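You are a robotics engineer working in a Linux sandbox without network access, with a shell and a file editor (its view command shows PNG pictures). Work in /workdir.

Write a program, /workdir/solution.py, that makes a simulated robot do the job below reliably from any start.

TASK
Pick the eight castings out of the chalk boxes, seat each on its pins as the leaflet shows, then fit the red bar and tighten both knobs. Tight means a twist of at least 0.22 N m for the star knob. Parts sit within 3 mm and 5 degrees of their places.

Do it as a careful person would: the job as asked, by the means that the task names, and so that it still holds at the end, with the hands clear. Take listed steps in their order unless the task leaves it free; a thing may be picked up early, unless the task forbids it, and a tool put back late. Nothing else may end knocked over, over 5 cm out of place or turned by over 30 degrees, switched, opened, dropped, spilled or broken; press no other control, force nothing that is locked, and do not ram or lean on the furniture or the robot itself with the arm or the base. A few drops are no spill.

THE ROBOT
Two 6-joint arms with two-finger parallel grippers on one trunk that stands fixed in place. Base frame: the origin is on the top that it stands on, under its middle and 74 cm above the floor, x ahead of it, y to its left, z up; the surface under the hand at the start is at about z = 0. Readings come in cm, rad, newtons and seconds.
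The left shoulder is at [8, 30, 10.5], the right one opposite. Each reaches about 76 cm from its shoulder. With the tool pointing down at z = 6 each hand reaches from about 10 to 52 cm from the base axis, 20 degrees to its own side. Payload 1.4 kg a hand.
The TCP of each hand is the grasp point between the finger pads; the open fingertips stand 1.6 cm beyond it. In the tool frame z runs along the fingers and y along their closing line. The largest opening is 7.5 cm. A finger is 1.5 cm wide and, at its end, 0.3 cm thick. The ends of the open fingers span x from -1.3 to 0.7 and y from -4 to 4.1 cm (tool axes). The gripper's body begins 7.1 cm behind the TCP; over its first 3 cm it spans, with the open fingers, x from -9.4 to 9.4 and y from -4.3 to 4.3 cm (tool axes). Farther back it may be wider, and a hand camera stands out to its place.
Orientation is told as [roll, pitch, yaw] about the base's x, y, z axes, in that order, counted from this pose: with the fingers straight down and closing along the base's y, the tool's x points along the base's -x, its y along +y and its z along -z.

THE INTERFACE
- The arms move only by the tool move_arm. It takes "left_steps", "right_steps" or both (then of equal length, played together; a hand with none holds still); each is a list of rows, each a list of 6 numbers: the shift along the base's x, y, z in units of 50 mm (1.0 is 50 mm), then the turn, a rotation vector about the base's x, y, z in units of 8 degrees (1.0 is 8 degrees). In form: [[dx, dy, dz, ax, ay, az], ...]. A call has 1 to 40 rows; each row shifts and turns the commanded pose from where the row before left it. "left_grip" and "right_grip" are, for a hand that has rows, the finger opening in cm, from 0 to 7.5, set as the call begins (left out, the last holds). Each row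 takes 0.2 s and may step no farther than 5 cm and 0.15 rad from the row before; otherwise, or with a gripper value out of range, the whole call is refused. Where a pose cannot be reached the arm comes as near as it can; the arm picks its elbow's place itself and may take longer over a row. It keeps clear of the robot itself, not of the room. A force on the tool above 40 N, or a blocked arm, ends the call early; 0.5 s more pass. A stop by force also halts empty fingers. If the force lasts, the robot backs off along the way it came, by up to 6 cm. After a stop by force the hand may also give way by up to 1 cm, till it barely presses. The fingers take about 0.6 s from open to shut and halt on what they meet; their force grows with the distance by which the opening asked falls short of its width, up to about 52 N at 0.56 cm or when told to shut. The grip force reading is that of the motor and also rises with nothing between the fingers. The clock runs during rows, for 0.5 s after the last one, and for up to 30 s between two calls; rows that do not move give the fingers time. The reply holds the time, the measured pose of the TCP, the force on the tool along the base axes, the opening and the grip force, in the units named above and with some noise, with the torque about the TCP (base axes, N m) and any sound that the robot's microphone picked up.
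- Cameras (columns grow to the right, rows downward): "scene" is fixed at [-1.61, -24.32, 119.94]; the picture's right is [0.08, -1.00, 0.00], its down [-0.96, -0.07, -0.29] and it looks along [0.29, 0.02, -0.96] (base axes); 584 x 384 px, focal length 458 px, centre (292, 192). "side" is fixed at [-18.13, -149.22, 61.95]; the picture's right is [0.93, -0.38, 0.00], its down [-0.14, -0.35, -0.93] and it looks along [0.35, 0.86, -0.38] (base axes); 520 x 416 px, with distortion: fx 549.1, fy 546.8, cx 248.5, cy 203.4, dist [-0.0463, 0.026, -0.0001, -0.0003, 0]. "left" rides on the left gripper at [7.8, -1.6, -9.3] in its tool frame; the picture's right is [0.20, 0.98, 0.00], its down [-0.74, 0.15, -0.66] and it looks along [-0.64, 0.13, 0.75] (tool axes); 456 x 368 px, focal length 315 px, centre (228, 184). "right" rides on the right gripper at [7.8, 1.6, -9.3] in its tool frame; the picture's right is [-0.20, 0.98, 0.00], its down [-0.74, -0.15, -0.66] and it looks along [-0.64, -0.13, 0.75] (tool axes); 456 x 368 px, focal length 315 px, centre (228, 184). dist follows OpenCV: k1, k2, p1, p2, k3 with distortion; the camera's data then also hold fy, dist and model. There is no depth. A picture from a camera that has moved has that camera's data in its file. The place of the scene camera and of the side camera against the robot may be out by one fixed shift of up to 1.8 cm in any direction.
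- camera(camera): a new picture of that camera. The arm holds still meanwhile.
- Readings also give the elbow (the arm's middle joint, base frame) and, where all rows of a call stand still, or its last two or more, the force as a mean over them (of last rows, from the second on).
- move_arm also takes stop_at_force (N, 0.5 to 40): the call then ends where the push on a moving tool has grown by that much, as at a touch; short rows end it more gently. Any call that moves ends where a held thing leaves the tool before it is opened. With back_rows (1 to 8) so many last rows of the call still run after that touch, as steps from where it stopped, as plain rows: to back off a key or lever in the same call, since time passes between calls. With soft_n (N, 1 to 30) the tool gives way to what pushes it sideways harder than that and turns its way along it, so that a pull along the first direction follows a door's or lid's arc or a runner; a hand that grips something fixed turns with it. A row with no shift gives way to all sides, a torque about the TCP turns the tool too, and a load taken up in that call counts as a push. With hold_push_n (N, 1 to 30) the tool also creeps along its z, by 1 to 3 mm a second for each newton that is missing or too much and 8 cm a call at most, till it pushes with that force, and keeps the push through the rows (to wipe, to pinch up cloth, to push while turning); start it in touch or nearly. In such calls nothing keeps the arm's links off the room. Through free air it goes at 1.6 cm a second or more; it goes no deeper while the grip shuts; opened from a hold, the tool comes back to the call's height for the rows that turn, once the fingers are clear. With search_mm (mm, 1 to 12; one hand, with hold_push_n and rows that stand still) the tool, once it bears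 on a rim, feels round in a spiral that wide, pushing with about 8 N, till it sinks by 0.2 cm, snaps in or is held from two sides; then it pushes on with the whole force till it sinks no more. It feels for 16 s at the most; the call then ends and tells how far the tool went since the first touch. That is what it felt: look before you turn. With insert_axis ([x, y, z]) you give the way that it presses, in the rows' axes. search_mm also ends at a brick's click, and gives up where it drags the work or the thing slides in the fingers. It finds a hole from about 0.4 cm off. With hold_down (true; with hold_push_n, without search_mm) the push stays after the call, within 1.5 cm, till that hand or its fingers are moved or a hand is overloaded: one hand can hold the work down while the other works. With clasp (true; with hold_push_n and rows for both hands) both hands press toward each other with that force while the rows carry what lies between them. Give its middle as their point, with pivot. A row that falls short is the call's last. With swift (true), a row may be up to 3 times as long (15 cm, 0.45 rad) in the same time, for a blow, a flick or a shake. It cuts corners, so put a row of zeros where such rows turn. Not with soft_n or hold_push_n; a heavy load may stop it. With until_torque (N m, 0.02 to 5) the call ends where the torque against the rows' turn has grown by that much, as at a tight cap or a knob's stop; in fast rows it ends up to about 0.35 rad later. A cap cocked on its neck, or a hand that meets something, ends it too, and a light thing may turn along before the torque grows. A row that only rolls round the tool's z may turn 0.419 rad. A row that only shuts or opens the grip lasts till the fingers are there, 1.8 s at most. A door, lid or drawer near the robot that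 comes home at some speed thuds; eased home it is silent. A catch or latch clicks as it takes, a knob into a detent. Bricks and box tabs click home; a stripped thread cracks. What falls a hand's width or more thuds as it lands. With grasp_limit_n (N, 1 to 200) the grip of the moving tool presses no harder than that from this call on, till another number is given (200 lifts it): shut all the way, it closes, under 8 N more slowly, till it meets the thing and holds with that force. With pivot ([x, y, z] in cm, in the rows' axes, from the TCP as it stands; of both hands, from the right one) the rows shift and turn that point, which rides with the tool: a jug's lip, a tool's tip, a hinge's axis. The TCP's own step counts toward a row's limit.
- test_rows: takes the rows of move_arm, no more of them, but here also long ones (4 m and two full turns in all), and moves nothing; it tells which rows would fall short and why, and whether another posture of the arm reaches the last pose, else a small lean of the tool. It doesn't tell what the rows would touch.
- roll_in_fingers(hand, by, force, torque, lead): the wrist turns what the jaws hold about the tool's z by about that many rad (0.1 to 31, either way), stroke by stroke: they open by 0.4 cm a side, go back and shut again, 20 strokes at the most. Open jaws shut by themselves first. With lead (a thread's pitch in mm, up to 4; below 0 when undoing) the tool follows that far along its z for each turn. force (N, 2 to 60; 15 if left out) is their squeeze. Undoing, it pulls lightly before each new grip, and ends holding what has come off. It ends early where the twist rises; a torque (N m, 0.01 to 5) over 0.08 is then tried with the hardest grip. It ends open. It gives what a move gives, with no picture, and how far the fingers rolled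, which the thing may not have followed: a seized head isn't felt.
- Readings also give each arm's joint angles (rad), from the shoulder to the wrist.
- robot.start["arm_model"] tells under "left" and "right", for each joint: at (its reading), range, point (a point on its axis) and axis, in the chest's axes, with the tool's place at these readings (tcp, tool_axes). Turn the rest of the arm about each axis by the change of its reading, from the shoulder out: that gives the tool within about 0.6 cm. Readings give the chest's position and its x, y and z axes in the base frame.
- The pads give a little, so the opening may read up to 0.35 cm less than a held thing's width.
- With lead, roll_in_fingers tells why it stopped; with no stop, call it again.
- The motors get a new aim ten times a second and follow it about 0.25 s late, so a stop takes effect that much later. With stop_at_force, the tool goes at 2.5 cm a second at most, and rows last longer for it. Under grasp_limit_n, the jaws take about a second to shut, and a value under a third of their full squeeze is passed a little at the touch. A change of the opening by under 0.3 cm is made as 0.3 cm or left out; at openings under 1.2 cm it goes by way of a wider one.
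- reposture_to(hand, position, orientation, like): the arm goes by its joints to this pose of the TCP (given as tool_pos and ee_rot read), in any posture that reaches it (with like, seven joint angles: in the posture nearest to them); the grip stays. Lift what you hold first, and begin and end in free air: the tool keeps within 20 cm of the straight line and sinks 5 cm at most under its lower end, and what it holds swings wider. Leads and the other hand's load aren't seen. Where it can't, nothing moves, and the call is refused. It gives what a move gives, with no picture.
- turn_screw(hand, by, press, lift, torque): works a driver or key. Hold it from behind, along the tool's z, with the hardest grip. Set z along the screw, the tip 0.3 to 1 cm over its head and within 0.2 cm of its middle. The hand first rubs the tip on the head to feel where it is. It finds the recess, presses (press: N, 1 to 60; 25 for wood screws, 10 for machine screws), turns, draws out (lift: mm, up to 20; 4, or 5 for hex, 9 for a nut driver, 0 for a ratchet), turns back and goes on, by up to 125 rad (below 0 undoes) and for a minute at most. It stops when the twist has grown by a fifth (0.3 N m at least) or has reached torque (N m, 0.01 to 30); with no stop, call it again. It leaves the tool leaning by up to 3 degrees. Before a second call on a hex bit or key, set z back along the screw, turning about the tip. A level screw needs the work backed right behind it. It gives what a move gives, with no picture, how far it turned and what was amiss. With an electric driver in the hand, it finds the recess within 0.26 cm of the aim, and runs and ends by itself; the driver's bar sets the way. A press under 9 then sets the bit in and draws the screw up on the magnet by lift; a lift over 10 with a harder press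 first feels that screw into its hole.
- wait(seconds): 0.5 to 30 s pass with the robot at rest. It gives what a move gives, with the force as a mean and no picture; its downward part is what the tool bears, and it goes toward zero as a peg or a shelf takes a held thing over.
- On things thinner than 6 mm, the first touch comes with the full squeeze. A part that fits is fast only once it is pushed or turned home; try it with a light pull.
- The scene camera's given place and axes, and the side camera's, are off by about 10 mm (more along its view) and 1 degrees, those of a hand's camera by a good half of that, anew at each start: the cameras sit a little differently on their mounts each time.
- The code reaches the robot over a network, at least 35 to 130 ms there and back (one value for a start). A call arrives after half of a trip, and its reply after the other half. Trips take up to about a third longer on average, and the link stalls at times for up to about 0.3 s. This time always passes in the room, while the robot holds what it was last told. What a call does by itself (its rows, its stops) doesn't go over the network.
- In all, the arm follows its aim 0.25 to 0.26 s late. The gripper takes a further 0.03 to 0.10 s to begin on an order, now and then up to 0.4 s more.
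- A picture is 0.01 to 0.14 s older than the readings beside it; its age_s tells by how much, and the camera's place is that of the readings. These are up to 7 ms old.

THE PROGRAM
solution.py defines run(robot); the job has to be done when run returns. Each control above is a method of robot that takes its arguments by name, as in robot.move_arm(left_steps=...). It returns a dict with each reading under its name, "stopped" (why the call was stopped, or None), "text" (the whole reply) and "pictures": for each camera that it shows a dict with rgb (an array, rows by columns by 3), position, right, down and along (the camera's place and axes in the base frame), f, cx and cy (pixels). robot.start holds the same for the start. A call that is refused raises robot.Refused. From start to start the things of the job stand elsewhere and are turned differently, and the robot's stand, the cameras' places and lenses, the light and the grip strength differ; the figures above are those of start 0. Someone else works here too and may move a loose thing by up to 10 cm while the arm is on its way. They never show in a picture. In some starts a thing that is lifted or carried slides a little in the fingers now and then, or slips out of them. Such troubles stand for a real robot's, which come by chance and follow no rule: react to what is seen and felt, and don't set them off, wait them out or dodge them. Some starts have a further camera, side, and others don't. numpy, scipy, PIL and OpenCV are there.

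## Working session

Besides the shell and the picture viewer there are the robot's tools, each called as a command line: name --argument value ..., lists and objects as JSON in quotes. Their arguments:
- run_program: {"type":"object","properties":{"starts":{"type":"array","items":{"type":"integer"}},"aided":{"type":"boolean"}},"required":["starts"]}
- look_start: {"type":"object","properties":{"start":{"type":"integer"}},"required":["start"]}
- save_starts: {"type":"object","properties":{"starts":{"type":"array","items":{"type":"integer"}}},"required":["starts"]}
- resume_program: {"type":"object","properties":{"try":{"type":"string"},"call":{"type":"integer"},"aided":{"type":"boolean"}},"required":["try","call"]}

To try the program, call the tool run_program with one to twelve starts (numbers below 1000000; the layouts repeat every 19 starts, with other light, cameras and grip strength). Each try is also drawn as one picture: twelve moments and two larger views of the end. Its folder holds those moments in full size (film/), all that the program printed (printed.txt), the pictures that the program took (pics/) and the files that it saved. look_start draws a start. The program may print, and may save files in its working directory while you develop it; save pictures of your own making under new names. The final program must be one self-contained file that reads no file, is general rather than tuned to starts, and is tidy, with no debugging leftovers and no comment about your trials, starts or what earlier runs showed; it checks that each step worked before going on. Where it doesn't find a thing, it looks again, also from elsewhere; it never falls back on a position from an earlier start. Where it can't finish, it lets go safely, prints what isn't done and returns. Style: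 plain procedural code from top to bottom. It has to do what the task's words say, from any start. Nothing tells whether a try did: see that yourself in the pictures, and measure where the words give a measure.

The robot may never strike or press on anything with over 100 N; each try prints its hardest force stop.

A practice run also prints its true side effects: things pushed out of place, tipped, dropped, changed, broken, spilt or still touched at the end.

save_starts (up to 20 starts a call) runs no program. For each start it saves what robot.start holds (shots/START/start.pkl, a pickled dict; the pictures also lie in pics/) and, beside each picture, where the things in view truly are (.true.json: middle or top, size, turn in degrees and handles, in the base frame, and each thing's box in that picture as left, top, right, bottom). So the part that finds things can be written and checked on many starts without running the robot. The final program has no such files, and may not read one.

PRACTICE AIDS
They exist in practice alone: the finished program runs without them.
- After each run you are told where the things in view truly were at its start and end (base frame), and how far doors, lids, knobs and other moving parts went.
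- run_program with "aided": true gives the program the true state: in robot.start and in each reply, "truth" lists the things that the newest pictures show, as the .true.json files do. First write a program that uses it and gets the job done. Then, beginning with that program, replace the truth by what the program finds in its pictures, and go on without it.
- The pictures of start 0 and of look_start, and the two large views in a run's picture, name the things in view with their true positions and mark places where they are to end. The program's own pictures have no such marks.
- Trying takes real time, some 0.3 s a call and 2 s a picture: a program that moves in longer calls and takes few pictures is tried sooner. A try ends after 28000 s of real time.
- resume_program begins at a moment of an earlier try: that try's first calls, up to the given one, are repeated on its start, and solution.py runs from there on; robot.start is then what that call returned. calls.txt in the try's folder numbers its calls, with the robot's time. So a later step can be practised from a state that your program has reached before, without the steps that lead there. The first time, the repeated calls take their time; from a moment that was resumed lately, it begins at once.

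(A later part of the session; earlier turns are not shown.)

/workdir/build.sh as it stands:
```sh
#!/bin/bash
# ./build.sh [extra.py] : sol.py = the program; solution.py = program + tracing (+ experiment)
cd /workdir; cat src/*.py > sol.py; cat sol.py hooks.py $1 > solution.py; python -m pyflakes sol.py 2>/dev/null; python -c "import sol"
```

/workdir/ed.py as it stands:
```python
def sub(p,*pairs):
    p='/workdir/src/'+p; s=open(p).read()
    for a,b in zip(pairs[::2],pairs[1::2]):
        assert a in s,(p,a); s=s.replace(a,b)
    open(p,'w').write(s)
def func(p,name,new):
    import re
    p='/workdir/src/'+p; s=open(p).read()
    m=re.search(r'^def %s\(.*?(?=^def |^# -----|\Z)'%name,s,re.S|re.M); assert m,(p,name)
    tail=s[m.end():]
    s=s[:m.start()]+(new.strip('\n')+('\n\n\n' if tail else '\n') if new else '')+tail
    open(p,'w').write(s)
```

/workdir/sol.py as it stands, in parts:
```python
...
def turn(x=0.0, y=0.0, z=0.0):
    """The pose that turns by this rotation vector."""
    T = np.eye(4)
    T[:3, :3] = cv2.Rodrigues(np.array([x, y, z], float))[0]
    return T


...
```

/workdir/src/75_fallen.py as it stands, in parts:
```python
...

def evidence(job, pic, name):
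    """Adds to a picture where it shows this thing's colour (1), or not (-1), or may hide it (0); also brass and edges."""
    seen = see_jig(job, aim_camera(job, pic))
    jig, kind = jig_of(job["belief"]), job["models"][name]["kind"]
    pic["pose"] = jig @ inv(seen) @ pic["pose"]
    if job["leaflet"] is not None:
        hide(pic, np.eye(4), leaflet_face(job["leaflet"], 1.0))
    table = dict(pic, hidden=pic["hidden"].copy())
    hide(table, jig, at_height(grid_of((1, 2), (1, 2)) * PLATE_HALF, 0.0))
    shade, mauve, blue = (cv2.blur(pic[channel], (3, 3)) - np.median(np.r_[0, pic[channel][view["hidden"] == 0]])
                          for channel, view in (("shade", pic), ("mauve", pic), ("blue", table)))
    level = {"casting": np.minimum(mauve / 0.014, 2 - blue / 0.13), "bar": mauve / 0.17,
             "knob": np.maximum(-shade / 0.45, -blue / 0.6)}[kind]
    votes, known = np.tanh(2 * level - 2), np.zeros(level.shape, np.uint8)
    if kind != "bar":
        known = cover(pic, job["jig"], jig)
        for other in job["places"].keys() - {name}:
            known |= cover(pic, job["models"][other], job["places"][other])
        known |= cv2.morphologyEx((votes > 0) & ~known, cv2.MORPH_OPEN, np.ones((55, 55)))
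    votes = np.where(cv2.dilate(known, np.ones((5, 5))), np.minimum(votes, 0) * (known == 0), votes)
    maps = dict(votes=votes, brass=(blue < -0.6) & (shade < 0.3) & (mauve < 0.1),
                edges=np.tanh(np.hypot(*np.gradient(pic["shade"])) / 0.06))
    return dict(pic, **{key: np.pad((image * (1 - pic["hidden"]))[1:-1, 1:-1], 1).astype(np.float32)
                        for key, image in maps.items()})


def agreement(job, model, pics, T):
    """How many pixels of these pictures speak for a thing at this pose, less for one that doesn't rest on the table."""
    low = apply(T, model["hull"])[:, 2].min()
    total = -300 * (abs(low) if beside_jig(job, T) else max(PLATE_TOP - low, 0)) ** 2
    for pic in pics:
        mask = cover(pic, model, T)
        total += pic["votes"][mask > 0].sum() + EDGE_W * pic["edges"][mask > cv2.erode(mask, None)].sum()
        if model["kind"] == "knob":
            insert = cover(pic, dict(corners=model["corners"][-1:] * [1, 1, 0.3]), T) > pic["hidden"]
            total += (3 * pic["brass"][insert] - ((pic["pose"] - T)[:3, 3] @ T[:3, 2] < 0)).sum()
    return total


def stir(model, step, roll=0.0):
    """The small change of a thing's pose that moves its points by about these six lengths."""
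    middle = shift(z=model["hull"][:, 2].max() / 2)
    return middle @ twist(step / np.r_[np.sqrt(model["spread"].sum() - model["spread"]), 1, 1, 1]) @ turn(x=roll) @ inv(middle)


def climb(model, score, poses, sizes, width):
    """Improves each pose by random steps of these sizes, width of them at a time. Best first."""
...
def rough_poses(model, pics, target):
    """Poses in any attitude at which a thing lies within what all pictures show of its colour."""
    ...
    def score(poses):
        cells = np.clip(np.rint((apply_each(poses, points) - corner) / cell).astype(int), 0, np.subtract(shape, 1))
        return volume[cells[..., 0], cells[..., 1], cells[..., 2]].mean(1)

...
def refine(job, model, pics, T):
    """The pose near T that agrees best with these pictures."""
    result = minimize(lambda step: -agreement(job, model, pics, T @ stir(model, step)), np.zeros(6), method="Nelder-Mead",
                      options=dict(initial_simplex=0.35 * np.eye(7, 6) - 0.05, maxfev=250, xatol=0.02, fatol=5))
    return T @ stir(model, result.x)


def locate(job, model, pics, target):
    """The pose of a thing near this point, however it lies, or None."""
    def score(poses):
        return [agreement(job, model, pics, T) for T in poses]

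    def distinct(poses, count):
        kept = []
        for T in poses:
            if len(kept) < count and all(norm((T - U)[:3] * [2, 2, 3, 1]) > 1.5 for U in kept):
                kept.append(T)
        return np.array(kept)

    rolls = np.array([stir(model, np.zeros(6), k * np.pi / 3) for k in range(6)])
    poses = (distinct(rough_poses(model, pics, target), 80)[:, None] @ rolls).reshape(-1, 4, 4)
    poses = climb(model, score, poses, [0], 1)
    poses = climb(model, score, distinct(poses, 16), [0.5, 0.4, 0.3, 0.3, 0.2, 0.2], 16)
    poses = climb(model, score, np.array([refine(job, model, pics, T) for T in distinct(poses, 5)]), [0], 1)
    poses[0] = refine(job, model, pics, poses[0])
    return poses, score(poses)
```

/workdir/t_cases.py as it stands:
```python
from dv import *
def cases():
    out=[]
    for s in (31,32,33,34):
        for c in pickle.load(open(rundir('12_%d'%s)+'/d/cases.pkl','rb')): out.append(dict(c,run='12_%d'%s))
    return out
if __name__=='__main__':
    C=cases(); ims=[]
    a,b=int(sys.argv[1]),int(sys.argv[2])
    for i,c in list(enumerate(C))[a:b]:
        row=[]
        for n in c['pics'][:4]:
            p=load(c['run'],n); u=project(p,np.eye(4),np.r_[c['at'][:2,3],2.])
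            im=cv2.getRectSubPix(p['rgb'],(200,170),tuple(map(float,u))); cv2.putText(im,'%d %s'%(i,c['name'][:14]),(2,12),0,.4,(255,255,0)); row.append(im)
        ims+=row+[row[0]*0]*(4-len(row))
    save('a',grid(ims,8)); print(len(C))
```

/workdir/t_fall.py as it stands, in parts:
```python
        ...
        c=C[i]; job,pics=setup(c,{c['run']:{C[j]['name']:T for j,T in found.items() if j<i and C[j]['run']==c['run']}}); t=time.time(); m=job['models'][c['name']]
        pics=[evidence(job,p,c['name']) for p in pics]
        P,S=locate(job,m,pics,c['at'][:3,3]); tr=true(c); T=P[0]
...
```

View /workdir/v/a.png

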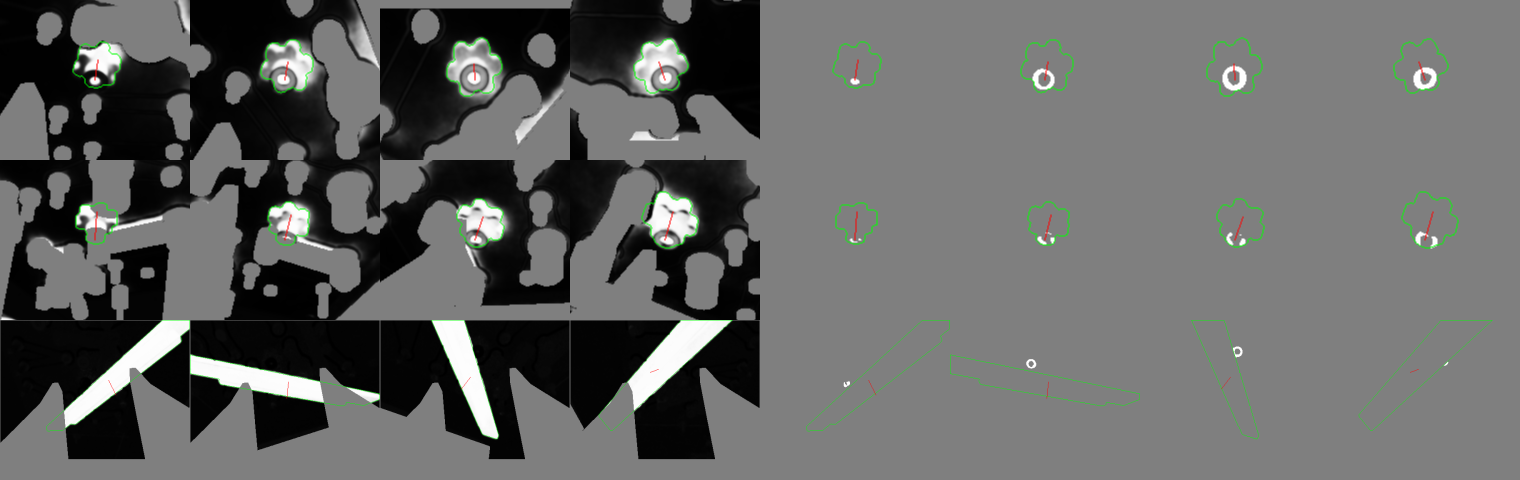

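```bash
cd /workdir && python - <<'E'
from ed import *
sub('75_fallen.py',
"def stir(model, step, roll=0.0):","def stir(model, step, twirl=(0, 0, 0)):",
"@ turn(x=roll) @ inv(middle)","@ turn(*twirl) @ inv(middle)",
"""    maps = dict(votes=votes, brass=(blue < -0.6) & (shade < 0.3) & (mauve < 0.1),
                edges=""","""    maps = dict(votes=votes, brass=brass, edges=""",
"""    level = {"casting": np.minimum(mauve / 0.014, 2 - blue / 0.13), "bar": mauve / 0.17,
             "knob": np.maximum(-shade / 0.45, -blue / 0.6)}[kind]
""","""    brass = (blue < -0.3) & (mauve - blue / 2 > 0.12) & (mauve < 0.08)
    level = {"casting": np.minimum(mauve / 0.014, 2 - blue / 0.13), "bar": mauve / 0.17,
             "knob": np.maximum(-shade / 0.5, 2 * brass)}[kind]
""",
"insert] - ((pic","insert] - 0.5 * ((pic")
s=open('src/75_fallen.py').read()
s=s[:s.index("    rolls = np.array")]+'''    twirls = np.array([stir(model, np.zeros(6), k * np.pi / 5 * axis) for k in range(10) for axis in np.eye(3)[:2]])
    poses = rough_poses(model, pics, target)
    for count in (30, 3):
        poses = climb(model, score, (distinct(poses, count)[:, None] @ twirls).reshape(-1, 4, 4), [0], 1)
        poses = climb(model, score, distinct(poses, 16), [0.5, 0.4, 0.3, 0.3, 0.2, 0.2], 16)
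        poses = climb(model, score, np.array([refine(job, model, pics, T) for T in distinct(poses, 5)]), [0], 1)
    return poses, score(poses)
'''
open('src/75_fallen.py','w').write(s)
E
./build.sh; python t_fall.py
```

```text
0 far hub carr 9s ([35.4, -13.8, 1.0], 0) [ 34.7 -12.8   1. ] in 0.52/0.78 out 0.01 [(4, 13061), (5, 13054), (8, 12945), (174, 12172), (174, 12157)]
1 far caliper  9s ([30.5, -24.5, 2.5], 90) [ 30.4 -23.6   2.5] in 0.67/0.80 out 0.01 [(86, 14187), (96, 10714), (87, 9477), (135, 8622), (88, 8558)]
2 near steerin 8s ([19.6, 58.6, 1.0], 0) [19.5 58.5  0.3] in 0.53/0.73 out 0.04 [(1, 8389), (2, 8348), (0, 8294), (169, 7280), (114, 6856)]
3 near hub car 7s ([33.2, -57.1, -73.0], 180) [ 42.8 -56.2   4.5] in 0.20/0.33 out 0.15 [(100, 2127), (76, 2125), (86, 2094), (81, 2061), (103, 2014)]
4 right knob 13s ([14.1, 27.2, 1.4], 180) [14.7 28.2  2.8] in 0.56/0.65 out 0.04 [(101, 5957), (101, 5950), (100, 5931), (173, 5872), (173, 5872)]
5 red bar 9s ([33.6, 26.8, 4.7], 25) [33.6 27.3  4.2] in 0.92/0.94 out 0.00 [(24, 73752), (160, 72148), (161, 71273), (56, 65062), (55, 64933)]
6 near steerin 8s ([29.8, 49.3, 1.0], 0) [32.3 47.9  0.7] in 0.67/0.81 out 0.00 [(2, 11615), (3, 11597), (50, 9887), (165, 9840), (95, 9439)]
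7 drop link 7s ([29.1, 1.5, 2.5], 90) [29.9  0.4  2.5] in 0.54/0.66 out 0.00 [(84, 12225), (170, 11671), (6, 11402), (6, 11314), (132, 10848)]
8 far steering 7s ([57.2, -31.9, 2.0], 90) [ 56.1 -34.5   1.7] in 0.50/0.69 out 0.00 [(86, 7576), (83, 7530), (37, 6470), (134, 6467), (35, 6450)]
9 far caliper  9s ([22.6, -37.0, 1.0], 0) [ 21.2 -38.    0.7] in 0.69/0.77 out 0.01 [(4, 15454), (5, 15436), (4, 15421), (179, 11733), (179, 11679)]
10 near caliper 8s ([-0.7, 48.8, 1.0], 0) [ 1.9 48.4  1.2] in 0.56/0.65 out 0.00 [(5, 7644), (179, 6069), (0, 5321), (178, 5186), (144, 5133)]
11 left knob 12s ([28.2, 17.8, 2.7], 56) [29.5 16.7  2.6] in 0.50/0.57 out 0.00 [(52, 5230), (52, 5230), (51, 5227), (52, 5226), (51, 5223)]
12 right knob 12s ([17.0, 39.9, 1.4], 0) [ 8.4 38.4  1.7] in 0.78/0.80 out 0.36 [(37, 3668), (33, 3648), (49, 3637), (46, 3633), (68, 3606)]
13 red bar 9s ([37.2, 55.6, 1.2], 0) [39.9 53.9  1. ] in 0.84/0.85 out 0.00 [(1, 72864), (2, 72794), (1, 69607), (172, 66891), (101, 61306)]
14 far caliper  9s ([48.8, 18.8, 1.0], 0) [48.9 17.9  0.3] in 0.74/0.81 out 0.03 [(1, 14190), (1, 14186), (0, 14144), (38, 10864), (76, 10118)]
15 wishbone 9s ([33.7, -17.5, 3.1], 90) [ 33.1 -18.3   3. ] in 0.39/0.52 out 0.00 [(90, 11404), (90, 11382), (82, 9992), (15, 8881), (173, 8620)]
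16 drop link 8s ([43.8, 34.2, 1.0], 0) [43.6 33.4  0.3] in 0.69/0.80 out 0.00 [(0, 12029), (0, 12024), (176, 10975), (87, 10462), (77, 10450)]
17 near hub car 9s ([26.9, 40.2, 1.0], 0) [26.8 39.6  0.6] in 0.62/0.79 out 0.00 [(0, 13960), (3, 13952), (177, 12833), (144, 11946), (147, 11945)]
18 left knob 11s ([21.8, -0.2, 1.4], 0) [22.2  0.3  0.8] in 0.27/0.48 out 0.03 [(46, 2473), (43, 2473), (45, 2471), (48, 2468), (15, 2396)]
19 right knob 13s ([33.9, -24.6, 2.6], 180) [ 33.  -25.2   2.4] in 0.43/0.64 out 0.01 [(178, 8537), (178, 8533), (178, 8521), (178, 8516), (47, 5419)]
20 red bar 8s ([38.4, -23.8, 5.6], 28) [ 38.7 -23.1   5.4] in 0.79/0.81 out 0.02 [(27, 69970), (164, 68097), (164, 67613), (95, 63301), (82, 60213)]
21 far steering 7s ([22.4, -41.8, 1.0], 0) [ 23.6 -41.7   1.1] in 0.68/0.76 out 0.00 [(1, 12607), (0, 12591), (3, 12571), (73, 7084), (110, 6448)]
22 far hub carr 7s ([28.2, -11.8, 3.7], 31) [ 28.5 -11.4   3.9] in 0.31/0.38 out 0.00 [(31, 9845), (148, 9083), (149, 9054), (29, 8113), (147, 8042)]
23 wishbone 7s ([40.0, -35.1, 1.0], 0) [ 40.9 -34.3   1. ] in 0.70/0.81 out 0.01 [(4, 16429), (4, 16416), (175, 16042), (179, 15915), (22, 14314)]
24 far caliper  9s ([26.9, 0.7, 2.2], 0) [26.9  0.9  2.3] in 0.43/0.66 out 0.00 [(2, 12498), (3, 12493), (1, 12434), (5, 12157), (163, 8405)]
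25 near steerin 8s ([36.6, 38.3, 1.1], 90) [35.2 39.   0.5] in 0.74/0.79 out 0.02 [(89, 12708), (96, 10545), (84, 10493), (174, 10203), (65, 9737)]
26 near caliper 10s ([32.1, 38.1, 1.0], 180) [30.8 38.8  0.6] in 0.60/0.64 out 0.01 [(178, 12235), (178, 12203), (172, 11515), (0, 8518), (11, 8458)]
27 left knob 11s ([34.7, -5.8, 2.6], 180) [34.6 -5.1  2.7] in 0.52/0.65 out 0.02 [(178, 6399), (178, 6386), (178, 6381), (179, 6376), (83, 5250)]
28 red bar 8s ([23.1, -51.5, 1.2], 0) [ 24.6 -51.1   1.2] in 0.84/0.86 out 0.00 [(1, 61140), (1, 61098), (168, 60129), (175, 59792), (150, 59026)]
```

```bash
cd /workdir && python - <<'E'
from ed import *
sub('75_fallen.py',
"np.maximum(-shade / 0.5, 2 * brass)","np.maximum((4 * mauve - shade) / 0.5, 2 * brass)",
"""        known |= cv2.morphologyEx((votes > 0) & ~known, cv2.MORPH_OPEN, np.ones((55, 55)))
""","""        _, blobs, stats, _ = cv2.connectedComponentsWithStats(cv2.erode((votes > known + pic["hidden"]).astype(np.uint8), None))
        areas = stats[:, cv2.CC_STAT_AREA] * (norm(pic["pose"][:3, 3] - target) / pic["f"]) ** 2
        known |= (areas > 3 * np.ptp(job["models"][name]["hull"], axis=0)[:2].prod())[blobs] & (blobs > 0)
""","def evidence(job, pic, name):","def evidence(job, pic, name, target):")
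E
sed -i "s/evidence(job,p,c\['name'\])/evidence(job,p,c['name'],c['at'][:3,3])/" t_fall.py; ./build.sh; python t_fall.py 3 4 11 12 18 19 27 17 26
```

```text
3 near hub car 7s ([33.2, -57.1, -73.0], 180) [ 42.8 -56.2   4.5] in 0.20/0.33 out 0.15 [(100, 2127), (76, 2125), (86, 2094), (81, 2061), (103, 2014)]
4 right knob 12s ([14.1, 27.2, 1.4], 180) [14.7 28.   3. ] in 0.63/0.72 out 0.04 [(101, 6356), (101, 6342), (99, 6332), (174, 6315), (100, 6296)]
11 left knob 12s ([28.2, 17.8, 2.7], 56) [29.5 16.7  2.7] in 0.61/0.66 out 0.01 [(53, 6007), (52, 6000), (51, 5985), (50, 5961), (50, 5950)]
12 right knob 9s ([17.0, 39.9, 1.4], 0) [19.2 39.3  1.3] in 0.55/0.65 out 0.00 [(4, 2831), (3, 2830), (4, 2818), (4, 2812), (1, 2782)]
18 left knob 10s ([21.8, -0.2, 1.4], 0) [21.5 -0.2  1.1] in 0.48/0.54 out 0.05 [(7, 4485), (6, 4484), (13, 4478), (4, 4470), (18, 4440)]
19 right knob 11s ([33.9, -24.6, 2.6], 180) [ 33.  -25.2   2.5] in 0.56/0.72 out 0.02 [(178, 9591), (178, 9572), (41, 6521), (41, 6506), (48, 6388)]
27 left knob 11s ([34.7, -5.8, 2.6], 180) [34.7 -5.1  2.7] in 0.58/0.70 out 0.02 [(178, 6790), (179, 6786), (178, 6781), (178, 6763), (177, 6756)]
17 near hub car 8s ([26.9, 40.2, 1.0], 0) [26.8 39.6  0.6] in 0.62/0.79 out 0.00 [(0, 13960), (3, 13952), (177, 12833), (144, 11946), (147, 11945)]
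26 near caliper 9s ([32.1, 38.1, 1.0], 180) [30.8 38.8  0.6] in 0.60/0.64 out 0.01 [(178, 12218), (177, 12211), (10, 8518), (0, 8505), (8, 8425)]
```

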